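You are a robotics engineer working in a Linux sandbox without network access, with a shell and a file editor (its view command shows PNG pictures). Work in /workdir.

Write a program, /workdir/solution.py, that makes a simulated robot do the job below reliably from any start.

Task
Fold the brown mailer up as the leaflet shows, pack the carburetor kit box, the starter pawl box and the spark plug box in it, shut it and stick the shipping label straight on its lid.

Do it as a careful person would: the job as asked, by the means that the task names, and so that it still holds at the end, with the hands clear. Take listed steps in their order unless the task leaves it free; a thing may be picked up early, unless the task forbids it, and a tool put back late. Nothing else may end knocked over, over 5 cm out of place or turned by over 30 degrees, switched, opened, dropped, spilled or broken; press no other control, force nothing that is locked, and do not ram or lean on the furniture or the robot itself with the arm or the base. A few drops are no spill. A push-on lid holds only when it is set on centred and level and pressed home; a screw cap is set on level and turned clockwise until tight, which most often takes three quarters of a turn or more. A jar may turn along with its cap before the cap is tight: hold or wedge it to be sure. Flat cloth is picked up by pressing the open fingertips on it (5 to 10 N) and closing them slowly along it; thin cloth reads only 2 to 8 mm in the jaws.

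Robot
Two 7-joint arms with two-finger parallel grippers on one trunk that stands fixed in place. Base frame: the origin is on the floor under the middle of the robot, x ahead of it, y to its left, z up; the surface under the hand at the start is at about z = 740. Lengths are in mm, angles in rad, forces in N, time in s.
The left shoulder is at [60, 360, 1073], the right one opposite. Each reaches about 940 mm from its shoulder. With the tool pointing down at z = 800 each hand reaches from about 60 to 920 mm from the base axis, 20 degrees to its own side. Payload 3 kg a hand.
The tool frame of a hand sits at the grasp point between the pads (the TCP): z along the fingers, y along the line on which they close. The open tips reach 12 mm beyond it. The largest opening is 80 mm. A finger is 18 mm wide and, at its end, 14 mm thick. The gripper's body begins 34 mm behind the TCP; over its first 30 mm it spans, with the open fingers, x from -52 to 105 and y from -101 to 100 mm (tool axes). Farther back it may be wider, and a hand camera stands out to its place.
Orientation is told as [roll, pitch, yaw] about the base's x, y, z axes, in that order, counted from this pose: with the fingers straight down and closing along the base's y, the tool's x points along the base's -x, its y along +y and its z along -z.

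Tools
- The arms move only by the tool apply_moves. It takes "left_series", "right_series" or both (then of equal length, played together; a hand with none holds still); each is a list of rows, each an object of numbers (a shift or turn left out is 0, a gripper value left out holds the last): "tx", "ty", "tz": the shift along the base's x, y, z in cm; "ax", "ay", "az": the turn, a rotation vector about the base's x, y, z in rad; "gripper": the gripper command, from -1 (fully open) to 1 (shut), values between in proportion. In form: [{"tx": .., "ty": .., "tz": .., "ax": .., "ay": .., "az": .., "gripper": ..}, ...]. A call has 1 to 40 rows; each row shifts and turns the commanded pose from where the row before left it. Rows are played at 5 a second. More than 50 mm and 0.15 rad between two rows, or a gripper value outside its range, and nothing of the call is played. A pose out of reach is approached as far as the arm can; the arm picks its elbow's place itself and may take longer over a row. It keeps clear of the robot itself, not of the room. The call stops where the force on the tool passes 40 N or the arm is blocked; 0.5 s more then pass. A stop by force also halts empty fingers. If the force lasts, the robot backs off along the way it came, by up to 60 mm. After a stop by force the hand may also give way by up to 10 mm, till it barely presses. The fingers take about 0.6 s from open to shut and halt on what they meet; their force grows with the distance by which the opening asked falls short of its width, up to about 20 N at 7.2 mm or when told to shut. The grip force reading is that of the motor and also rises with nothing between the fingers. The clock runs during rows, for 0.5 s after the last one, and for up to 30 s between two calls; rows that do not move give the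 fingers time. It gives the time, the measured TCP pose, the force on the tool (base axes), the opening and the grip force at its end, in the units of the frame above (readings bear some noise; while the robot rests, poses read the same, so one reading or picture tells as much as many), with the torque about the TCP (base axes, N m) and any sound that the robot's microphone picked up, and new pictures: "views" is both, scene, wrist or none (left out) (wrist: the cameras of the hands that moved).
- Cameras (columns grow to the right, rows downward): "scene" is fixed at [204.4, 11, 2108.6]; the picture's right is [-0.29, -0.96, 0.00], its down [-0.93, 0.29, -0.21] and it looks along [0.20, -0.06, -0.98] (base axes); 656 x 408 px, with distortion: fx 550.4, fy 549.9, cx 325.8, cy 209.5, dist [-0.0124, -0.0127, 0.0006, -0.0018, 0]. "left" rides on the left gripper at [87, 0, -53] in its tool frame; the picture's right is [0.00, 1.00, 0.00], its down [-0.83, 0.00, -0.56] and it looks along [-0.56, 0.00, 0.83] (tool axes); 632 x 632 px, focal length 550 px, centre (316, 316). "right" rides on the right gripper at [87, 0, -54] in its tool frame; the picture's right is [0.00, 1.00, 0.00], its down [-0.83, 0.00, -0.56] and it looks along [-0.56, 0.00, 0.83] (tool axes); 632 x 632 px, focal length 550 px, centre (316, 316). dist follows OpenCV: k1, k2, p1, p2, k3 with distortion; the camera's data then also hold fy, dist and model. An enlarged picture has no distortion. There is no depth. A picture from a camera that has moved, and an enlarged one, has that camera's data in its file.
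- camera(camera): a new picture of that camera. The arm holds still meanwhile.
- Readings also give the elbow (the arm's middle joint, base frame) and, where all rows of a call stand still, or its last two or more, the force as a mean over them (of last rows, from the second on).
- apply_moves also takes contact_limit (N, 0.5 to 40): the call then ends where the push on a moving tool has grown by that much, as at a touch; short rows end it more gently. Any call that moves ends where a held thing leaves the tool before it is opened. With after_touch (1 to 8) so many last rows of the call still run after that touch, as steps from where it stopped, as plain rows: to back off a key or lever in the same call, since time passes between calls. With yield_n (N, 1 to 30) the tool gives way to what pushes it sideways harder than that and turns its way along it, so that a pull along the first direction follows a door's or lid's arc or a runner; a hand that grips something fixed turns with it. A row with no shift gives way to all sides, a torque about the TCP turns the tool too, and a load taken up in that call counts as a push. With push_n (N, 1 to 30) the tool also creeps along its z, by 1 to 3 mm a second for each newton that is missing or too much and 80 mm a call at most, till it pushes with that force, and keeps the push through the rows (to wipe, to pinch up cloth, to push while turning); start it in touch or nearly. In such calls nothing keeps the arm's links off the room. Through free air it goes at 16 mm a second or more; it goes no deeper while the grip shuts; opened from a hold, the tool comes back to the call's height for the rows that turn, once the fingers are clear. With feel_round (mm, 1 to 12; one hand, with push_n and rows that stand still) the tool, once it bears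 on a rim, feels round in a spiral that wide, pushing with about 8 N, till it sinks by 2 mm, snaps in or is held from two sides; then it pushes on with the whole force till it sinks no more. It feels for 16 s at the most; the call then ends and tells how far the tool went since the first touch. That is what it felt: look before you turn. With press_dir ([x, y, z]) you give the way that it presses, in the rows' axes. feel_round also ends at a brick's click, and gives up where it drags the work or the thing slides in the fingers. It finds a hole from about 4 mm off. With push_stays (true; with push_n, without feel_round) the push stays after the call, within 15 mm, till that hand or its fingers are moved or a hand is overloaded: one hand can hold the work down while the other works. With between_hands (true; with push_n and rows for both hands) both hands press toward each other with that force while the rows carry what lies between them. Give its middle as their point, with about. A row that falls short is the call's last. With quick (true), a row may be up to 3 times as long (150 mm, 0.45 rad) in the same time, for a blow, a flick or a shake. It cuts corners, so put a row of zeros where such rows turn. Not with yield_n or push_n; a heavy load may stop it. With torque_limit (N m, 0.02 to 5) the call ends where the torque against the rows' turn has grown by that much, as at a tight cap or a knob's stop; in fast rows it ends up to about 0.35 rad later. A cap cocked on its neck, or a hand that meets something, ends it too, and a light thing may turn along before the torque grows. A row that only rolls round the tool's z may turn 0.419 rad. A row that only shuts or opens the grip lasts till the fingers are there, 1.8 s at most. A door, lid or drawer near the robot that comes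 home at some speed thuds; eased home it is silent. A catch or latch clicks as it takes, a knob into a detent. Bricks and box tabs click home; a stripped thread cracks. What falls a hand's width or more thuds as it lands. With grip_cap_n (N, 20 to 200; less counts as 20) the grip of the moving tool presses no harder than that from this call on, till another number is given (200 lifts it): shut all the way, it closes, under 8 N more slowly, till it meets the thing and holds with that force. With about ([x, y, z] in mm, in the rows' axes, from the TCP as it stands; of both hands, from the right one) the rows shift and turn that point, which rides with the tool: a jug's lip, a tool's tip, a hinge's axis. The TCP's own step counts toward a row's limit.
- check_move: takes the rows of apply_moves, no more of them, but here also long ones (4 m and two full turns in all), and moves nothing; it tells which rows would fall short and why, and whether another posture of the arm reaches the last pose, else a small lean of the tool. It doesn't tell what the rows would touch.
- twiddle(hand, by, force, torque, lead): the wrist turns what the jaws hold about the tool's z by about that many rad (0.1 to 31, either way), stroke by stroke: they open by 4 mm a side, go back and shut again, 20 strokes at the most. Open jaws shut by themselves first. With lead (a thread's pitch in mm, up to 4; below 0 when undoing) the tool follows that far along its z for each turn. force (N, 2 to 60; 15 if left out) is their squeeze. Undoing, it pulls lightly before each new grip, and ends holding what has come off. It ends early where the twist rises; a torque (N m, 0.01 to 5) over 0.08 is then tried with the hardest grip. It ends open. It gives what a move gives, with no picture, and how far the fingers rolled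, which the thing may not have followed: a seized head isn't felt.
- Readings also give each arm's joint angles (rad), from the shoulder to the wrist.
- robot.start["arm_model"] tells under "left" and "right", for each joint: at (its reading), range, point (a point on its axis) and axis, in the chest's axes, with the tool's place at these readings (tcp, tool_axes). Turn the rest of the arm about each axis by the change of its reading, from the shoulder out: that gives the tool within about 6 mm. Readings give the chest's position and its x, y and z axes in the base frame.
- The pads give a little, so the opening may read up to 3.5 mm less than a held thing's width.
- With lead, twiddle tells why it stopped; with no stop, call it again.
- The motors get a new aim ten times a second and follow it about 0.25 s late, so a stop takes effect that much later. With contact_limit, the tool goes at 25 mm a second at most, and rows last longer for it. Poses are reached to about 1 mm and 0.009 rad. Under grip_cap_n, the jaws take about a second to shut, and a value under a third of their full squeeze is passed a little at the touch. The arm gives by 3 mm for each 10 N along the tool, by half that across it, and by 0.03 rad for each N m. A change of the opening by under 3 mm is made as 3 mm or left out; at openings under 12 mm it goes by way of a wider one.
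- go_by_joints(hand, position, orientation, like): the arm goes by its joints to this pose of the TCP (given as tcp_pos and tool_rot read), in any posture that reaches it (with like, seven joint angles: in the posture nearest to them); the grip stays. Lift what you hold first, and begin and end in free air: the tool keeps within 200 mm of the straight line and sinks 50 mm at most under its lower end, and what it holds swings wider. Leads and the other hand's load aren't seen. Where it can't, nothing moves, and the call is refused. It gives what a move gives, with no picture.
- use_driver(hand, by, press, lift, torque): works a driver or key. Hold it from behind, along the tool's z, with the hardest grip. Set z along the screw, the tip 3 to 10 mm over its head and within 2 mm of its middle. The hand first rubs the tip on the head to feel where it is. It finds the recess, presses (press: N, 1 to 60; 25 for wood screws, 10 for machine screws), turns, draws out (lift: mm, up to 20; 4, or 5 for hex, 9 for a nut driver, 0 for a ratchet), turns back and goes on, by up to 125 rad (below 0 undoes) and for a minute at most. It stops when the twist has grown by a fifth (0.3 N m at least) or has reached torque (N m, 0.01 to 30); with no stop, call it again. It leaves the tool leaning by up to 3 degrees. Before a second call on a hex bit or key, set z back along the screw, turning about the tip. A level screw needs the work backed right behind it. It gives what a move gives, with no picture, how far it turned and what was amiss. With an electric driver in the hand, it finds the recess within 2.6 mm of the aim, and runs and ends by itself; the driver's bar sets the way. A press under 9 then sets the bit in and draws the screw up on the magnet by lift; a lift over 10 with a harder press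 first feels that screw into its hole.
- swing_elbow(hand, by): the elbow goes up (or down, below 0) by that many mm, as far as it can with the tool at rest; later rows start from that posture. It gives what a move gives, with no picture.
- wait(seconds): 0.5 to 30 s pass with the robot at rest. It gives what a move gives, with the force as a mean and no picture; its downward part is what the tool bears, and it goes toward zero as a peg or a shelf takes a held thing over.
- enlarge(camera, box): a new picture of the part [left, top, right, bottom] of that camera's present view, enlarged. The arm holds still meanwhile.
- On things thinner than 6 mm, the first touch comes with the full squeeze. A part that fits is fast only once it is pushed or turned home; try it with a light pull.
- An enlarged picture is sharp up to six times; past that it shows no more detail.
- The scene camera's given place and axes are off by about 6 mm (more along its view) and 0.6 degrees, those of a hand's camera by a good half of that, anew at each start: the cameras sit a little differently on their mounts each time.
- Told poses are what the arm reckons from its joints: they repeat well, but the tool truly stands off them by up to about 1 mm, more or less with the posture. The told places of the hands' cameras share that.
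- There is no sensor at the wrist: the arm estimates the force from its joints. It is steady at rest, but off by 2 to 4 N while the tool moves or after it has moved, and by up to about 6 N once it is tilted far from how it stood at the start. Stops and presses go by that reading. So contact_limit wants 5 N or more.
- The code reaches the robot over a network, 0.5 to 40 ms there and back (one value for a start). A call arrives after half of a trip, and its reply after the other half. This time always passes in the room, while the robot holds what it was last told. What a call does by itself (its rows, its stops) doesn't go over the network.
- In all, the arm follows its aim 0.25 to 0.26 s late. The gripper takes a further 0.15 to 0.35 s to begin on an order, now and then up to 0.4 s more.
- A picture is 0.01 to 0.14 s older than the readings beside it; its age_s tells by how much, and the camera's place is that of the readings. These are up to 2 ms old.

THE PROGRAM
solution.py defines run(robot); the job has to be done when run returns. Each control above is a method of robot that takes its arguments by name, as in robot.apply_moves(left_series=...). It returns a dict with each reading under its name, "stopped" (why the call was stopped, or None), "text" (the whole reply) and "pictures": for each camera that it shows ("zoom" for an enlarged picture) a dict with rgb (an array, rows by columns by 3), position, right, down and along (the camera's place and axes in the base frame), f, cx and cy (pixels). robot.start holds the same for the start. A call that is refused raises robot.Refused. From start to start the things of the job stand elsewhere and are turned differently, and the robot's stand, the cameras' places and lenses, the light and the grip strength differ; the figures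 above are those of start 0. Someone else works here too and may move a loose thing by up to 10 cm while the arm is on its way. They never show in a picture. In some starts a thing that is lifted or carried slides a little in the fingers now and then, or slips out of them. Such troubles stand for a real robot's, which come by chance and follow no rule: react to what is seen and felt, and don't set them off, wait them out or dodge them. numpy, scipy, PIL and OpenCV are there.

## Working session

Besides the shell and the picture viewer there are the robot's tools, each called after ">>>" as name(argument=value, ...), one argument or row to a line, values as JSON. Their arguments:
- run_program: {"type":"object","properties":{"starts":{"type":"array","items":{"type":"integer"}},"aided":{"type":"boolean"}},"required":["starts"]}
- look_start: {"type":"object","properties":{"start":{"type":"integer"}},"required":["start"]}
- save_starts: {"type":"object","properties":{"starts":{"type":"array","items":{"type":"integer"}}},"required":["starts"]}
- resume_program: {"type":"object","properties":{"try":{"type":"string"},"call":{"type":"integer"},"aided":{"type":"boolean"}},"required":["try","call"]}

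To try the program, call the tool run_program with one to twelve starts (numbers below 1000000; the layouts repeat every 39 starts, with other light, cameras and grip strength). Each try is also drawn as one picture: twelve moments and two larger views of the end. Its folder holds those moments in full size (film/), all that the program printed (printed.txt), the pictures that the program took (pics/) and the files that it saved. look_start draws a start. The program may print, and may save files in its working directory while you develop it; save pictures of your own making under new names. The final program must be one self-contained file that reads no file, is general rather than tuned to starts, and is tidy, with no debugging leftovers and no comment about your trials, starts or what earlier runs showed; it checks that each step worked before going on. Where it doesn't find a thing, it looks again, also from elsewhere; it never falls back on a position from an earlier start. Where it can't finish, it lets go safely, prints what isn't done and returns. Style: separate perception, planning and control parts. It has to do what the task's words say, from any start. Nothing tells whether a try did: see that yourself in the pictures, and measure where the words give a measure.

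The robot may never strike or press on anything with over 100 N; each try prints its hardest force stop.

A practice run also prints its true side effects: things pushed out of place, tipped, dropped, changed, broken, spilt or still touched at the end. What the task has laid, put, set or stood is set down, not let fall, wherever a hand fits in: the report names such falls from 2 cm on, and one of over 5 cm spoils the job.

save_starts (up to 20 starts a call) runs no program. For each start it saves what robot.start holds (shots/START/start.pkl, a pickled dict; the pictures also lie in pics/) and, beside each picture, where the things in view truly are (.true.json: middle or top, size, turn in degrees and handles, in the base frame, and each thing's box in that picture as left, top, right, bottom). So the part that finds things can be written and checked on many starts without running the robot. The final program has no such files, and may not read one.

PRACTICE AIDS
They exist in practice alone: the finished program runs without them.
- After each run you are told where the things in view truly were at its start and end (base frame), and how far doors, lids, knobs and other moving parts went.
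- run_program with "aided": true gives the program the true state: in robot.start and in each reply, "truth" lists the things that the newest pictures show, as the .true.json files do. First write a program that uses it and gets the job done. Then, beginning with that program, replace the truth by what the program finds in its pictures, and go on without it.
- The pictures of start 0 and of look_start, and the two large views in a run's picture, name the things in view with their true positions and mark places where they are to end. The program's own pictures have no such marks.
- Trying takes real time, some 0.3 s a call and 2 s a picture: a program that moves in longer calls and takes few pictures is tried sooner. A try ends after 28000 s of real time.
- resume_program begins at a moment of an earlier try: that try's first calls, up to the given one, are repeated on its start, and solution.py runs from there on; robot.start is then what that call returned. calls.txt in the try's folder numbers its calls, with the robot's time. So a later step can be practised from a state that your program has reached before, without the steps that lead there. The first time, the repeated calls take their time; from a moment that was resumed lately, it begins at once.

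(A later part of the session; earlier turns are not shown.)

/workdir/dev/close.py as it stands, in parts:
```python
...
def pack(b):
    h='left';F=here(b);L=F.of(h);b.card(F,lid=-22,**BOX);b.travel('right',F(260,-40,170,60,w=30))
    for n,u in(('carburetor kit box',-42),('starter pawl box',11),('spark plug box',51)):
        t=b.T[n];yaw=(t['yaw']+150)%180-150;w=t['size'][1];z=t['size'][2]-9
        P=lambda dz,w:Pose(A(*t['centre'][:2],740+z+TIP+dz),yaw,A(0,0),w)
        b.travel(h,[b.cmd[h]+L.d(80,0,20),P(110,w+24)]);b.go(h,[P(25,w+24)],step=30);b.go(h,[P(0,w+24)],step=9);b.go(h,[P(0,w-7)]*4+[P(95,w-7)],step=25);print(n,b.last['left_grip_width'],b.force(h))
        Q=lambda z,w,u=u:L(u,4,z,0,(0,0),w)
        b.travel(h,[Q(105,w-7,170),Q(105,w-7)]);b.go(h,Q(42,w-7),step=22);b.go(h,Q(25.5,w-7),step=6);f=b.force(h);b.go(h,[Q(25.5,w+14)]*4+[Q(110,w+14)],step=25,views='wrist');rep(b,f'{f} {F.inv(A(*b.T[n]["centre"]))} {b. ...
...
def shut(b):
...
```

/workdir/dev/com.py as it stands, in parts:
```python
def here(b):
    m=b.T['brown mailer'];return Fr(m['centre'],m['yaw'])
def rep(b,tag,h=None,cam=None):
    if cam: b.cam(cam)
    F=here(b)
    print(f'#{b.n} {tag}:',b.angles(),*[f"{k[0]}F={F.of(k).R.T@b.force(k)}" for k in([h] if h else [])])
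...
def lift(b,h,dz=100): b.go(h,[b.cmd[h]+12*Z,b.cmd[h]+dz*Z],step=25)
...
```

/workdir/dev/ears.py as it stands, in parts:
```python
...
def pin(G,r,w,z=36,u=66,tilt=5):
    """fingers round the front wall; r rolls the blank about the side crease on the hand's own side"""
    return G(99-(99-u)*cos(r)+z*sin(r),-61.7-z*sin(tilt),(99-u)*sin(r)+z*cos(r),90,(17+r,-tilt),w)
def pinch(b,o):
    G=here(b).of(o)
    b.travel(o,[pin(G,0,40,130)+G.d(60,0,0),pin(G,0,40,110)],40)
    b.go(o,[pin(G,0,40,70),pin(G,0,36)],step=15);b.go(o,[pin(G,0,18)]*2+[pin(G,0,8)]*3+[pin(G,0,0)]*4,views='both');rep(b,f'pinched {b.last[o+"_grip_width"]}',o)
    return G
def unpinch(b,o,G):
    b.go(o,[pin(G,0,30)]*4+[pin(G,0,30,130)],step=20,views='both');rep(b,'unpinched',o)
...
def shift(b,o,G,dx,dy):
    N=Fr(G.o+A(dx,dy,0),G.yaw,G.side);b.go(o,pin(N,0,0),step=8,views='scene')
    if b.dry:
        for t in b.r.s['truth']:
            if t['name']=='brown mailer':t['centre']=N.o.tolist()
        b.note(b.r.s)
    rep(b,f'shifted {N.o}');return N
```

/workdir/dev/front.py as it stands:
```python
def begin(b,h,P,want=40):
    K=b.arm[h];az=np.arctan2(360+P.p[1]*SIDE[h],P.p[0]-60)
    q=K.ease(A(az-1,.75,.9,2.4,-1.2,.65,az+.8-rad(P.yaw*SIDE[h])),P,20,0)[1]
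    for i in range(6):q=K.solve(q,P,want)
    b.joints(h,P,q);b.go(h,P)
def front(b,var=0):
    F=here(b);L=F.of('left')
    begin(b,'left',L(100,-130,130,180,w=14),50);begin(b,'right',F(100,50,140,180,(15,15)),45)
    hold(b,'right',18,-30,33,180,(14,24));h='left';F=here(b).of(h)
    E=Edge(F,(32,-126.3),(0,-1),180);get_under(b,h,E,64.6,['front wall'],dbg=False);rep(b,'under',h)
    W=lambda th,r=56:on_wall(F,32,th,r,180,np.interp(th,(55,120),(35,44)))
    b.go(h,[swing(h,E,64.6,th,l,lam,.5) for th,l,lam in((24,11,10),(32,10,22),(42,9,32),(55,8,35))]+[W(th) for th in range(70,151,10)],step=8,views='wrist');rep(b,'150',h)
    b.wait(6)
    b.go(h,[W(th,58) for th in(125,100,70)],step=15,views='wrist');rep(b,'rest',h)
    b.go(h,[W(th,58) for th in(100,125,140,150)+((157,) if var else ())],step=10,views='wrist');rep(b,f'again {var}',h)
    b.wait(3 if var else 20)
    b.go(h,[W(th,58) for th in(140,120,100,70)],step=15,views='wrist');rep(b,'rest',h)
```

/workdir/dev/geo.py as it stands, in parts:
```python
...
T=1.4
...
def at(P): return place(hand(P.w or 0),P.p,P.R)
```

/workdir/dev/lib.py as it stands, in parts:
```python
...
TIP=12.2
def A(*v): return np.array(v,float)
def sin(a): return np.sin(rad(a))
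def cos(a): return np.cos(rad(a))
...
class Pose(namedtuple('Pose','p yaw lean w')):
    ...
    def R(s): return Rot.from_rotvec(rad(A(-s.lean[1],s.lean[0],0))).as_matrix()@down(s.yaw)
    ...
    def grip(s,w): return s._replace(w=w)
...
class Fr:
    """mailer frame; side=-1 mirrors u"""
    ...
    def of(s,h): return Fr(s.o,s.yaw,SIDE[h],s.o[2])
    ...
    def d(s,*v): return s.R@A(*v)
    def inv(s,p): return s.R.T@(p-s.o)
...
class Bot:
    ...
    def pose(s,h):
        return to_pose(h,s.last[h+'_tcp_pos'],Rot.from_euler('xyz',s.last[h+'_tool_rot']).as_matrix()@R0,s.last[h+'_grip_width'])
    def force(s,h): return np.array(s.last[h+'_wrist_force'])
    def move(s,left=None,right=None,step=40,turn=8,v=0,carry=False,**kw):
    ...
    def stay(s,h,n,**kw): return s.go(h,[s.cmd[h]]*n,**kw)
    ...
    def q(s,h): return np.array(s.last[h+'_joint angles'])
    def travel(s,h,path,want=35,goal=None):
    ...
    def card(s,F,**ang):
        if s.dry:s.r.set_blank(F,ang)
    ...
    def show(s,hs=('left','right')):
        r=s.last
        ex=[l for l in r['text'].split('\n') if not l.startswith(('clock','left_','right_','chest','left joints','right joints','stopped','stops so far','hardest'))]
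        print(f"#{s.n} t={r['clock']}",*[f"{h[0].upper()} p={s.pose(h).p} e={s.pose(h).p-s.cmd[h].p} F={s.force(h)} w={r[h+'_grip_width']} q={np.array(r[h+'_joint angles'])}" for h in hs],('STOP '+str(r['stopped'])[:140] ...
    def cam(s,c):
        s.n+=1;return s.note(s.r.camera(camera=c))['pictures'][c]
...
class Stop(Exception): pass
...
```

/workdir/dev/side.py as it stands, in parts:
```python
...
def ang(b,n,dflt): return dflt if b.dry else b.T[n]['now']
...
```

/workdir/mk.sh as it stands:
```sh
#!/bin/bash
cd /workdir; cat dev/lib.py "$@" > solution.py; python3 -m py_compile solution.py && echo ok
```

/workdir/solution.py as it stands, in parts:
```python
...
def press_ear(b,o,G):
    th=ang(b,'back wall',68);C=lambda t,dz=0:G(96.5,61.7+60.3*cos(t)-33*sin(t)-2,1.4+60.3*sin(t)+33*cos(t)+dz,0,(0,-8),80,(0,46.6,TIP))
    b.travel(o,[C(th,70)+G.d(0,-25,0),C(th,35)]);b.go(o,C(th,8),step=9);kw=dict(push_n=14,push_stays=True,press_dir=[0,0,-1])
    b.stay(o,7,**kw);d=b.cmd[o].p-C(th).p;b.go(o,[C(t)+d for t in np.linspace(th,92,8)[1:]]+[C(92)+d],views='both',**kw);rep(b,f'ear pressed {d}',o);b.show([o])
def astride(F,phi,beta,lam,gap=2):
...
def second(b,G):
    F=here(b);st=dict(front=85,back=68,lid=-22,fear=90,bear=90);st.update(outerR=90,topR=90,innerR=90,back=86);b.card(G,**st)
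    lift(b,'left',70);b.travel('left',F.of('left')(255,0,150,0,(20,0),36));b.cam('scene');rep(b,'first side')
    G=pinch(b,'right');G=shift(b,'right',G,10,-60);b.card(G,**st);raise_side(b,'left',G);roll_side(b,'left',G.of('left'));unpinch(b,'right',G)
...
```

>>> resume_program(
  try="056_start24",
  call=158,
  aided=true,
)

```text
start 24: the program ran to its end; ended at 392 s after 7 calls; force stops 0; side effects: po box left back ear is still touched; picture: runs/057_start24/film.png
truly, at the start (base frame, mm): brown mailer middle [501.0, -9.0, 741.0], turned -89.0 degrees; carburetor kit box middle [618.0, 336.0, 748.0], turned 94.0 degrees; brown mailer inside top [505.0, -9.0, 743.0], turned -89.0 degrees; starter pawl box middle [731.0, 319.0, 748.0], turned 43.0 degrees; spark plug box middle [448.0, 355.0, 751.0], turned -173.0 degrees; shipping label middle [490.0, -388.0, 815.0], turned -67.0 degrees; brown mailer right outer wall middle [504.0, -140.0, 741.0], turned to 0.0 degrees (shut 90.0, open 0.0); brown mailer right back ear middle [596.0, -130.0, 741.0], turned to 0.0 degrees (shut 90.0, open 0.0); brown mailer right wall top middle [505.0, -176.0, 741.0], turned to 0.0 degrees (shut 90.0, open 0.0); brown mailer left inner wall middle [496.0, 193.0, 741.0], turned to 0.0 degrees (shut 90.0, open 0.0); brown mailer right inner wall middle [505.0, -211.0, 741.0], turned to 0.0 degrees (shut 90.0, open 0.0); brown mailer back wall middle [595.0, -7.0, 741.0], turned to -0.0 degrees (shut 90.0, open 0.0); brown mailer left wall top middle [497.0, 158.0, 741.0], turned to 0.0 degrees (shut 90.0, open 0.0); brown mailer right lid wing middle [691.0, -116.0, 741.0], turned to 0.0 degrees (shut 90.0, open 0.0); brown mailer front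 wall middle [407.0, -11.0, 741.0], turned to 0.0 degrees (shut 90.0, open 0.0); brown mailer left outer wall middle [498.0, 122.0, 741.0], turned to 0.0 degrees (shut 90.0, open 0.0)
truly, at the end (base frame, mm): brown mailer middle [432.0, 74.0, 742.0], turned -91.0 degrees; carburetor kit box middle [618.0, 336.0, 748.0], turned 94.0 degrees; brown mailer inside top [436.0, 74.0, 743.0], turned -91.0 degrees; starter pawl box middle [731.0, 319.0, 748.0], turned 43.0 degrees; shipping label middle [490.0, -388.0, 815.0], turned -67.0 degrees; brown mailer left back ear middle [466.0, 169.0, 772.0], turned to 89.8 degrees (shut 90.0, open 0.0); brown mailer left outer wall middle [433.0, 205.0, 742.0], turned to 0.7 degrees (shut 90.0, open 0.0); brown mailer right wall top middle [431.0, -30.0, 809.0], turned to 48.5 degrees (shut 90.0, open 0.0); brown mailer left wall top middle [434.0, 241.0, 742.0], turned to 0.5 degrees (shut 90.0, open 0.0); brown mailer left front ear middle [396.0, 170.0, 775.0], turned to 89.2 degrees (shut 90.0, open 0.0); brown mailer left lid wing middle [514.0, 185.0, 863.0], turned to 0.0 degrees (shut 90.0, open 0.0); brown mailer right lid wing middle [512.0, -38.0, 863.0], turned to 0.0 degrees (shut 90.0, open 0.0); brown mailer right inner wall middle [431.0, 1.0, 797.0], turned to 74.4 degrees (shut 90.0, open 0.0); brown mailer left inner wall middle [434.0, 276.0, 743.0], turned to 0.2 degrees (shut 90.0, open 0.0); brown mailer right outer wall middle [431.0, -28.0, 774.0], turned to 83.0 degrees (shut 90.0, open 0.0); brown mailer right front ear middle [394.0, -21.0, 775.0], turned to 88.8 degrees (shut 90.0, open 0.0)
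truly, parts that move: brown mailer right outer wall turns from 90 (shut) to 0 (open) degrees: 0 at the start, 0 to 90.4 on the way, 83 at the end; brown mailer right back ear turns from 90 (shut) to 0 (open) degrees: 0 at the start, 0 to 90 on the way, 89.5 at the end; brown mailer right wall top turns from 90 (shut) to 0 (open) degrees: 0 at the start, 0 to 74.3 on the way, 48.5 at the end; brown mailer left inner wall turns from 90 (shut) to 0 (open) degrees: 0 at the start, 0 to 0.2 on the way, 0.2 at the end; brown mailer right inner wall turns from 90 (shut) to 0 (open) degrees: 0 at the start, 0 to 102.9 on the way, 74.4 at the end; brown mailer back wall turns from 90 (shut) to 0 (open) degrees: -0 at the start, -0 to -0 on the way, -0 at the end; brown mailer left wall top turns from 90 (shut) to 0 (open) degrees: 0 at the start, 0 to 0.5 on the way, 0.5 at the end; brown mailer right lid wing turns from 90 (shut) to 0 (open) degrees: 0 at the start, 0 to 0 on the way, 0 at the end
#1 down 16 13: Lbe=90 Lfe=89 Ltop=0 Rbe=90 Rfe=90 Rinner=101 Router=89 Rtop=72 | [431.0, 75.0, 741.0] -91.0 t0 rF=[-2.7 -2.3 16.2]
#1 t=382.4 R p=[429.9 -18.4 775.7] e=[0.6 1.4 7.5] F=[-2.3  2.7 16.2] w=14.4 q=[ 0.   0.6  0.6  2.3 -0.8  0.5  1.3] 
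#2 down 14 13: Lbe=90 Lfe=89 Ltop=0 Rbe=90 Rfe=90 Rinner=101 Router=89 Rtop=72 | [431.0, 75.0, 741.0] -91.0 t0 rF=[-1.2 -3.4 22. ]
#2 t=383.6 R p=[429.9 -18.4 775.6] e=[0.6 1.4 9.4] F=[-3.4  1.3 22. ] w=14.4 q=[ 0.   0.6  0.6  2.3 -0.8  0.5  1.3] 
#3 down 12.5 13: Lbe=90 Lfe=89 Ltop=0 Rbe=90 Rfe=90 Rinner=101 Router=90 Rtop=72 | [431.0, 75.0, 741.0] -91.0 t0 rF=[ 0.3 -4.7 27.8]
#3 t=384.7 R p=[429.9 -18.4 775.6] e=[ 0.6  1.4 10.9] F=[-4.7 -0.2 27.8] w=14.4 q=[ 0.   0.6  0.6  2.3 -0.8  0.5  1.3] 
#4 down 12.5 9: Lbe=90 Lfe=89 Ltop=0 Rbe=90 Rfe=90 Rinner=101 Router=90 Rtop=72 | [431.0, 75.0, 741.0] -91.0 t0 rF=[ 0.3 -4.7 25.3]
#4 t=386.3 R p=[430.  -18.5 775.6] e=[ 0.7  1.3 10.9] F=[-4.7 -0.2 25.3] w=14.2 q=[ 0.   0.6  0.6  2.3 -0.8  0.5  1.3] 
#5 down 12.5 0: Lbe=90 Lfe=89 Ltop=0 Rbe=90 Rfe=90 Rinner=103 Router=90 Rtop=71 | [431.0, 75.0, 741.0] -91.0 t0 rF=[ 2.  -5.3 30.8]
#5 t=387.8 R p=[430.  -18.9 775.7] e=[ 0.7  0.9 11. ] F=[-5.3 -1.9 30.8] w=13.2 q=[ 0.   0.6  0.6  2.3 -0.8  0.5  1.3] 
#6 down 12.500000000000046 30: Lbe=90 Lfe=89 Ltop=0 Rbe=90 Rfe=89 Rinner=100 Router=89 Rtop=66 | [431.0, 75.0, 741.0] -91.0 t0 rF=[-1.6 -1.   0.5]
#6 t=390.1 R p=[429.8 -20.1 776.3] e=[ 0.5 -0.3 11.6] F=[-1.   1.6  0.5] w=30.2 q=[ 0.   0.6  0.6  2.3 -0.8  0.5  1.3] 
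#7 up: Lbe=90 Lfe=89 Louter=1 Ltop=0 Rfe=89 Rinner=74 Router=83 Rtop=48 | [432.0, 74.0, 742.0] -91.0 t0 rF=[-0.6 -0.2 -0.1]
ENDED not locked
```

```bash
cd /workdir; cat > dev/job.py <<'E'
def job(b):
    G=Fr((431,75),-91).of('left');b.T['brown mailer']=dict(centre=[431,75,741],yaw=-91);F=here(b);h='right'
    def go(*P,**kw):
        r=b.go(h,list(P),views='wrist',step=6,turn=4,**kw);print(b.n,F.inv(b.pose(h).p),b.pose(h).lean,b.ang('right outer wall','right wall top','right inner wall'),F.R.T@b.force(h),r['right_grip_width'],r['right_grasp_force'],[l for l in r['text'].split('\n') if 'click' in l or 'sound' in l])
        return sum(b.ang('right wall top'))>82
    for P in ([F(95,0,26,0,w=30)]*3,[F(95,0,26,0,w=0)]*5,[F(95,0,23,0,w=0)]*2,[F(95,0,20,0,w=0)]*2,[F(95,0,17,0,w=0)]*2,[F(95,0,24,0,w=0)]*2,[F(95,0,28,0,w=0)]*2,[F(95,0,27,0,(-3,0),w=0)]*2,[F(95,0,27,0,(-6,0),w=0)]*2,[F(95,0,24,0,(-6,0),w=0)]*2):
        if go(*P):break
    go(*[b.cmd[h].grip(30)]*3)
    b.go(h,F(95.8,0,130,0,w=30),step=25,views='wrist');rep(b,'up',h)
E
./mk.sh dev/com.py dev/front.py dev/ears.py dev/side.py dev/close.py dev/job.py
```

```text
ok
```

>>> resume_program(
  try="056_start24",
  call=158,
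  aided=true,
)

```text
start 24: the program ran to its end; ended at 396 s after 12 calls; force stops 0; side effects: po box left back ear is still touched; picture: runs/058_start24/film.png
truly, at the start (base frame, mm): brown mailer middle [501.0, -9.0, 741.0], turned -89.0 degrees; carburetor kit box middle [618.0, 336.0, 748.0], turned 94.0 degrees; brown mailer inside top [505.0, -9.0, 743.0], turned -89.0 degrees; starter pawl box middle [731.0, 319.0, 748.0], turned 43.0 degrees; spark plug box middle [448.0, 355.0, 751.0], turned -173.0 degrees; shipping label middle [490.0, -388.0, 815.0], turned -67.0 degrees; brown mailer right outer wall middle [504.0, -140.0, 741.0], turned to 0.0 degrees (shut 90.0, open 0.0); brown mailer right back ear middle [596.0, -130.0, 741.0], turned to 0.0 degrees (shut 90.0, open 0.0); brown mailer right wall top middle [505.0, -176.0, 741.0], turned to 0.0 degrees (shut 90.0, open 0.0); brown mailer left inner wall middle [496.0, 193.0, 741.0], turned to 0.0 degrees (shut 90.0, open 0.0); brown mailer right inner wall middle [505.0, -211.0, 741.0], turned to 0.0 degrees (shut 90.0, open 0.0); brown mailer back wall middle [595.0, -7.0, 741.0], turned to -0.0 degrees (shut 90.0, open 0.0); brown mailer left wall top middle [497.0, 158.0, 741.0], turned to 0.0 degrees (shut 90.0, open 0.0); brown mailer right lid wing middle [691.0, -116.0, 741.0], turned to 0.0 degrees (shut 90.0, open 0.0); brown mailer front wall middle [407.0, -11.0, 741.0], turned to 0.0 degrees (shut 90.0, open 0.0); brown mailer left outer wall middle [498.0, 122.0, 741.0], turned to 0.0 degrees (shut 90.0, open 0.0)
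truly, at the end (base frame, mm): brown mailer middle [433.0, 72.0, 743.0], turned -91.0 degrees; carburetor kit box middle [618.0, 336.0, 748.0], turned 94.0 degrees; brown mailer inside top [437.0, 72.0, 744.0], turned -91.0 degrees; starter pawl box middle [731.0, 319.0, 748.0], turned 43.0 degrees; shipping label middle [490.0, -388.0, 815.0], turned -67.0 degrees; brown mailer left back ear middle [467.0, 168.0, 772.0], turned to 87.6 degrees (shut 90.0, open 0.0); brown mailer right wall top middle [431.0, -32.0, 811.0], turned to 46.9 degrees (shut 90.0, open 0.0); brown mailer left outer wall middle [435.0, 203.0, 742.0], turned to 1.2 degrees (shut 90.0, open 0.0); brown mailer left wall top middle [436.0, 239.0, 742.0], turned to 0.5 degrees (shut 90.0, open 0.0); brown mailer right inner wall middle [431.0, -1.0, 800.0], turned to 76.3 degrees (shut 90.0, open 0.0); brown mailer left front ear middle [398.0, 168.0, 775.0], turned to 89.1 degrees (shut 90.0, open 0.0); brown mailer right lid wing middle [512.0, -39.0, 866.0], turned to 0.0 degrees (shut 90.0, open 0.0); brown mailer left lid wing middle [516.0, 183.0, 863.0], turned to 0.0 degrees (shut 90.0, open 0.0); brown mailer left inner wall middle [436.0, 274.0, 743.0], turned to 0.2 degrees (shut 90.0, open 0.0); brown mailer right outer wall middle [431.0, -30.0, 777.0], turned to 82.0 degrees (shut 90.0, open 0.0); brown mailer right front ear middle [394.0, -22.0, 778.0], turned to 88.5 degrees (shut 90.0, open 0.0)
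truly, parts that move: brown mailer right outer wall turns from 90 (shut) to 0 (open) degrees: 0 at the start, 0 to 90 on the way, 82 at the end; brown mailer right back ear turns from 90 (shut) to 0 (open) degrees: 0 at the start, 0 to 89.6 on the way, 89.6 at the end; brown mailer right wall top turns from 90 (shut) to 0 (open) degrees: 0 at the start, 0 to 72.7 on the way, 46.9 at the end; brown mailer left inner wall turns from 90 (shut) to 0 (open) degrees: 0 at the start, 0 to 0.2 on the way, 0.2 at the end; brown mailer right inner wall turns from 90 (shut) to 0 (open) degrees: 0 at the start, 0 to 111.3 on the way, 76.3 at the end; brown mailer back wall turns from 90 (shut) to 0 (open) degrees: -0 at the start, -0 to 91.3 on the way, 91.3 at the end; brown mailer left wall top turns from 90 (shut) to 0 (open) degrees: 0 at the start, 0 to 0.5 on the way, 0.5 at the end; brown mailer right lid wing turns from 90 (shut) to 0 (open) degrees: 0 at the start, 0 to 0 on the way, 0 at the end
1 [95.7  0.1 35.6] [-0.2  0.2] [89.0, 72.7, 94.2] [-5.9 -0.5  6.5] 29.8 1.2 []
2 [96.6 -0.4 35.9] [-0.2  0.1] [90.0, 68.9, 111.1] [-0.5 -1.5  7.5] 9.1 35.0 []
3 [96.6 -0.3 35.9] [-0.2  0.1] [90.0, 68.7, 111.3] [ 2.1 -3.8 17.3] 9.1 35.3 []
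4 [96.6 -0.2 35.9] [-0.5  0.1] [90.0, 68.8, 111.3] [ 4.  -5.3 25.4] 9.1 35.3 []
5 [96.6 -0.1 35.8] [-0.5  0. ] [90.0, 69.0, 111.0] [ 4.5 -8.8 35.4] 9.1 34.8 []
6 [96.6 -0.1 35.8] [-0.5  0. ] [90.0, 69.1, 110.9] [-0.4 -4.4 15.9] 9.1 35.2 []
7 [96.6 -0.4 35.9] [-0.4  0. ] [90.0, 69.0, 111.0] [-4.4 -1.   0.9] 9.1 34.9 []
8 [96.8 -0.  36. ] [-0.3  2.2] [90.0, 69.2, 110.8] [ 0.4 -0.6  4.2] 9.4 34.5 []
9 [96.6 -0.2 36. ] [-0.2  5. ] [90.0, 69.5, 110.6] [ 1.1 -2.4  5.1] 10.1 34.3 []
10 [96.6  0.1 36. ] [-0.2  5.1] [90.0, 69.4, 110.7] [ 2.6 -4.4 12.1] 10.1 34.9 []
11 [96.6  0.1 36.1] [-0.3  4.9] [89.7, 67.2, 101.3] [-0.5 -0.6  2.7] 30.0 0.1 []
#12 up: Lbe=88 Lfe=89 Louter=1 Ltop=0 Rfe=88 Rinner=76 Router=82 Rtop=47 | [433.0, 72.0, 743.0] -91.0 t1 rF=[ 0.2  0.3 -1. ]
```

```bash
cd /workdir; grep -h -E "Rtop|Ltop=[1-9]" runs/04[4-9]*/printed.txt runs/050*/printed.txt | cut -c1-200 | tail -12; cat > dev/job.py <<'E'
def job(b):
    G=Fr((431,75),-91).of('left');b.T['brown mailer']=dict(centre=[431,75,741],yaw=-91);F=here(b);h='right'
    b.cmd[h]=F(95.8,0,18,0,w=13)
    def go(*P,**kw):
        r=b.go(h,list(P),views='wrist',step=6,turn=4,**kw);print(b.n,F.inv(b.pose(h).p),P[-1].w,b.ang('right outer wall','right wall top','right inner wall'),F.R.T@b.force(h),r['right_grip_width'],r['right_grasp_force'],[l for l in r['text'].split('\n') if 'click' in l or 'sound' in l])
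        return sum(b.ang('right wall top'))>82
    for w in (8.5,7.5,6):
        go(*[F(96.3,0,26,0,w=16)]*3);go(*[F(96.3,0,26,0,w=w)]*4)
        if go(F(96.3,0,19,0,w=w),F(96.3,0,13,0,w=w)):break
        go(F(96.3,0,26,0,w=w))
    go(*[b.cmd[h].grip(30)]*3)
    b.go(h,F(95.8,0,130,0,w=30),step=25,views='wrist');rep(b,'up',h)
E
./mk.sh dev/com.py dev/front.py dev/ears.py dev/side.py dev/close.py dev/job.py
```

```text
#18 left front ear (0, 15, 30, 45): Lbe=88 Lfe=18 Linner=0 Louter=-2 Ltop=1 Rbe=-1 Rfe=-6 | [443.0, 28.0, 742.0] -92.0 t0 lF=[ 2.7 -1.7 -0.4]
#19 left front ear (60, 75, 90): Lbe=88 Lfe=6 Louter=-2 Ltop=2 Rbe=-1 Rfe=-6 Router=1 front=120 | [457.0, 23.0, 743.0] -97.0 t1 lF=[ 1.7 -2.1  2. ]
#20 left front ear (105, 120, 135, 150): Lbe=88 Lfe=2 Ltop=1 Rbe=-1 Rfe=-6 front=115 | [460.0, 22.0, 742.0] -98.0 t0 lF=[0.7 0.7 1.3]
#41 right front ear (0, 15, 30, 45): Lbe=88 Lfe=4 Rbe=90 Rfe=15 Router=-1 Rtop=1 front=100 | [471.0, 23.0, 742.0] -97.0 t0 rF=[ 1.4 -2.7  0.3]
#42 right front ear (60, 75, 90): Lbe=88 Lfe=4 Rbe=90 Rfe=5 Rtop=1 front=106 | [491.0, 26.0, 742.0] -91.0 t0 rF=[ 2.8 -2.6 -0.9]
#43 right front ear (105, 120, 135, 150): Lbe=88 Lfe=4 Rbe=90 Rfe=3 Rtop=1 back=68 front=98 | [497.0, 28.0, 742.0] -90.0 t0 rF=[-0.1 -0.2  0.7]
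#46 free: Lbe=88 Lfe=4 Rbe=90 Rfe=3 Rtop=1 front=85 | [501.0, 27.0, 742.0] -89.0 t0 rF=[-1.   0.8 -0.9]
ok
```

>>> resume_program(
  try="056_start24",
  call=158,
  aided=true,
)

```text
start 24: the program ran to its end; ended at 401 s after 14 calls; force stops 0; side effects: po box left back ear is still touched; picture: runs/059_start24/film.png
truly, at the start (base frame, mm): brown mailer middle [501.0, -9.0, 741.0], turned -89.0 degrees; carburetor kit box middle [618.0, 336.0, 748.0], turned 94.0 degrees; brown mailer inside top [505.0, -9.0, 743.0], turned -89.0 degrees; starter pawl box middle [731.0, 319.0, 748.0], turned 43.0 degrees; spark plug box middle [448.0, 355.0, 751.0], turned -173.0 degrees; shipping label middle [490.0, -388.0, 815.0], turned -67.0 degrees; brown mailer right outer wall middle [504.0, -140.0, 741.0], turned to 0.0 degrees (shut 90.0, open 0.0); brown mailer right back ear middle [596.0, -130.0, 741.0], turned to 0.0 degrees (shut 90.0, open 0.0); brown mailer right wall top middle [505.0, -176.0, 741.0], turned to 0.0 degrees (shut 90.0, open 0.0); brown mailer left inner wall middle [496.0, 193.0, 741.0], turned to 0.0 degrees (shut 90.0, open 0.0); brown mailer right inner wall middle [505.0, -211.0, 741.0], turned to 0.0 degrees (shut 90.0, open 0.0); brown mailer back wall middle [595.0, -7.0, 741.0], turned to -0.0 degrees (shut 90.0, open 0.0); brown mailer left wall top middle [497.0, 158.0, 741.0], turned to 0.0 degrees (shut 90.0, open 0.0); brown mailer right lid wing middle [691.0, -116.0, 741.0], turned to 0.0 degrees (shut 90.0, open 0.0); brown mailer front wall middle [407.0, -11.0, 741.0], turned to 0.0 degrees (shut 90.0, open 0.0); brown mailer left outer wall middle [498.0, 122.0, 741.0], turned to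 0.0 degrees (shut 90.0, open 0.0)
truly, at the end (base frame, mm): brown mailer middle [431.0, 74.0, 742.0], turned -91.0 degrees; carburetor kit box middle [618.0, 336.0, 748.0], turned 94.0 degrees; brown mailer inside top [435.0, 74.0, 743.0], turned -91.0 degrees; starter pawl box middle [731.0, 319.0, 748.0], turned 43.0 degrees; shipping label middle [490.0, -388.0, 815.0], turned -67.0 degrees; brown mailer left back ear middle [466.0, 169.0, 772.0], turned to 88.8 degrees (shut 90.0, open 0.0); brown mailer left outer wall middle [434.0, 205.0, 742.0], turned to 0.7 degrees (shut 90.0, open 0.0); brown mailer right wall top middle [429.0, -25.0, 809.0], turned to 53.4 degrees (shut 90.0, open 0.0); brown mailer left wall top middle [434.0, 241.0, 742.0], turned to 0.5 degrees (shut 90.0, open 0.0); brown mailer left front ear middle [396.0, 170.0, 775.0], turned to 89.3 degrees (shut 90.0, open 0.0); brown mailer right lid wing middle [510.0, -38.0, 863.0], turned to 0.0 degrees (shut 90.0, open 0.0); brown mailer left lid wing middle [515.0, 184.0, 863.0], turned to 0.0 degrees (shut 90.0, open 0.0); brown mailer left inner wall middle [435.0, 276.0, 743.0], turned to 0.2 degrees (shut 90.0, open 0.0); brown mailer right inner wall middle [430.0, 1.0, 788.0], turned to 84.1 degrees (shut 90.0, open 0.0); brown mailer right outer wall middle [429.0, -26.0, 774.0], turned to 86.9 degrees (shut 90.0, open 0.0); brown mailer right front ear middle [393.0, -20.0, 775.0], turned to 89.3 degrees (shut 90.0, open 0.0)
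truly, parts that move: brown mailer right outer wall turns from 90 (shut) to 0 (open) degrees: 0 at the start, 0 to 90.1 on the way, 86.9 at the end; brown mailer right back ear turns from 90 (shut) to 0 (open) degrees: 0 at the start, 0 to 0 on the way, 0 at the end; brown mailer right wall top turns from 90 (shut) to 0 (open) degrees: 0 at the start, 0 to 72.5 on the way, 53.4 at the end; brown mailer left inner wall turns from 90 (shut) to 0 (open) degrees: 0 at the start, 0 to 0.2 on the way, 0.2 at the end; brown mailer right inner wall turns from 90 (shut) to 0 (open) degrees: 0 at the start, 0 to 113.1 on the way, 84.1 at the end; brown mailer back wall turns from 90 (shut) to 0 (open) degrees: -0 at the start, -0 to 91.3 on the way, 91.3 at the end; brown mailer left wall top turns from 90 (shut) to 0 (open) degrees: 0 at the start, 0 to 0.5 on the way, 0.5 at the end; brown mailer right lid wing turns from 90 (shut) to 0 (open) degrees: 0 at the start, 0 to 0 on the way, 0 at the end
1 [96.3 -0.6 37.9] 16 [89.6, 69.8, 104.9] [-1.8 -1.  -0.9] 16.6 1.0 []
2 [96.3 -0.7 38.2] 8.5 [90.0, 69.1, 110.9] [ 1.6 -1.2 -0.6] 9.4 18.7 []
3 [96.6  0.1 35.8] 8.5 [90.0, 69.1, 110.9] [10.5 -7.9 27.5] 9.4 18.2 []
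4 [96.1 -0.1 37.5] 8.5 [90.0, 68.8, 111.2] [ 1.9 -2.5 -0.5] 9.4 18.5 []
5 [95.9  0.1 37.8] 16 [89.7, 66.4, 107.9] [-1.6 -0.6 -1.1] 16.6 0.5 []
6 [96.  -0.  37.7] 7.5 [90.1, 67.0, 112.9] [-0.3 -0.9 -0.5] 9.4 8.1 []
7 [96.1  0.2 35.9] 7.5 [90.1, 68.2, 111.8] [ 7.7 -6.7 29.3] 9.4 8.4 []
8 [95.8 -0.  37.5] 7.5 [90.0, 68.2, 111.8] [-0.9 -0.7 -0.6] 9.4 7.7 []
9 [95.7 -0.2 37.6] 16 [89.7, 66.1, 108.4] [-1.4 -1.2 -1.3] 16.6 0.6 []
10 [95.7 -0.4 37.2] 6 [90.1, 66.8, 113.1] [-0.6 -1.  -0.9] 9.1 23.2 []
11 [96.  -0.2 35.8] 6 [90.1, 67.0, 112.9] [ 6.5 -7.5 29.2] 9.1 22.8 []
12 [95.7 -0.3 37.4] 6 [90.1, 66.9, 113.0] [-2.1 -0.4 -0.6] 9.1 22.9 []
13 [95.5 -0.3 37.8] 30 [89.2, 62.4, 102.7] [-1.6 -0.4  0.2] 30.2 0.1 []
#14 up: Lbe=89 Lfe=89 Louter=1 Ltop=0 Rfe=89 Rinner=84 Router=87 Rtop=53 | [431.0, 74.0, 742.0] -91.0 t0 rF=[ 0.4 -0.5  0.2]
```

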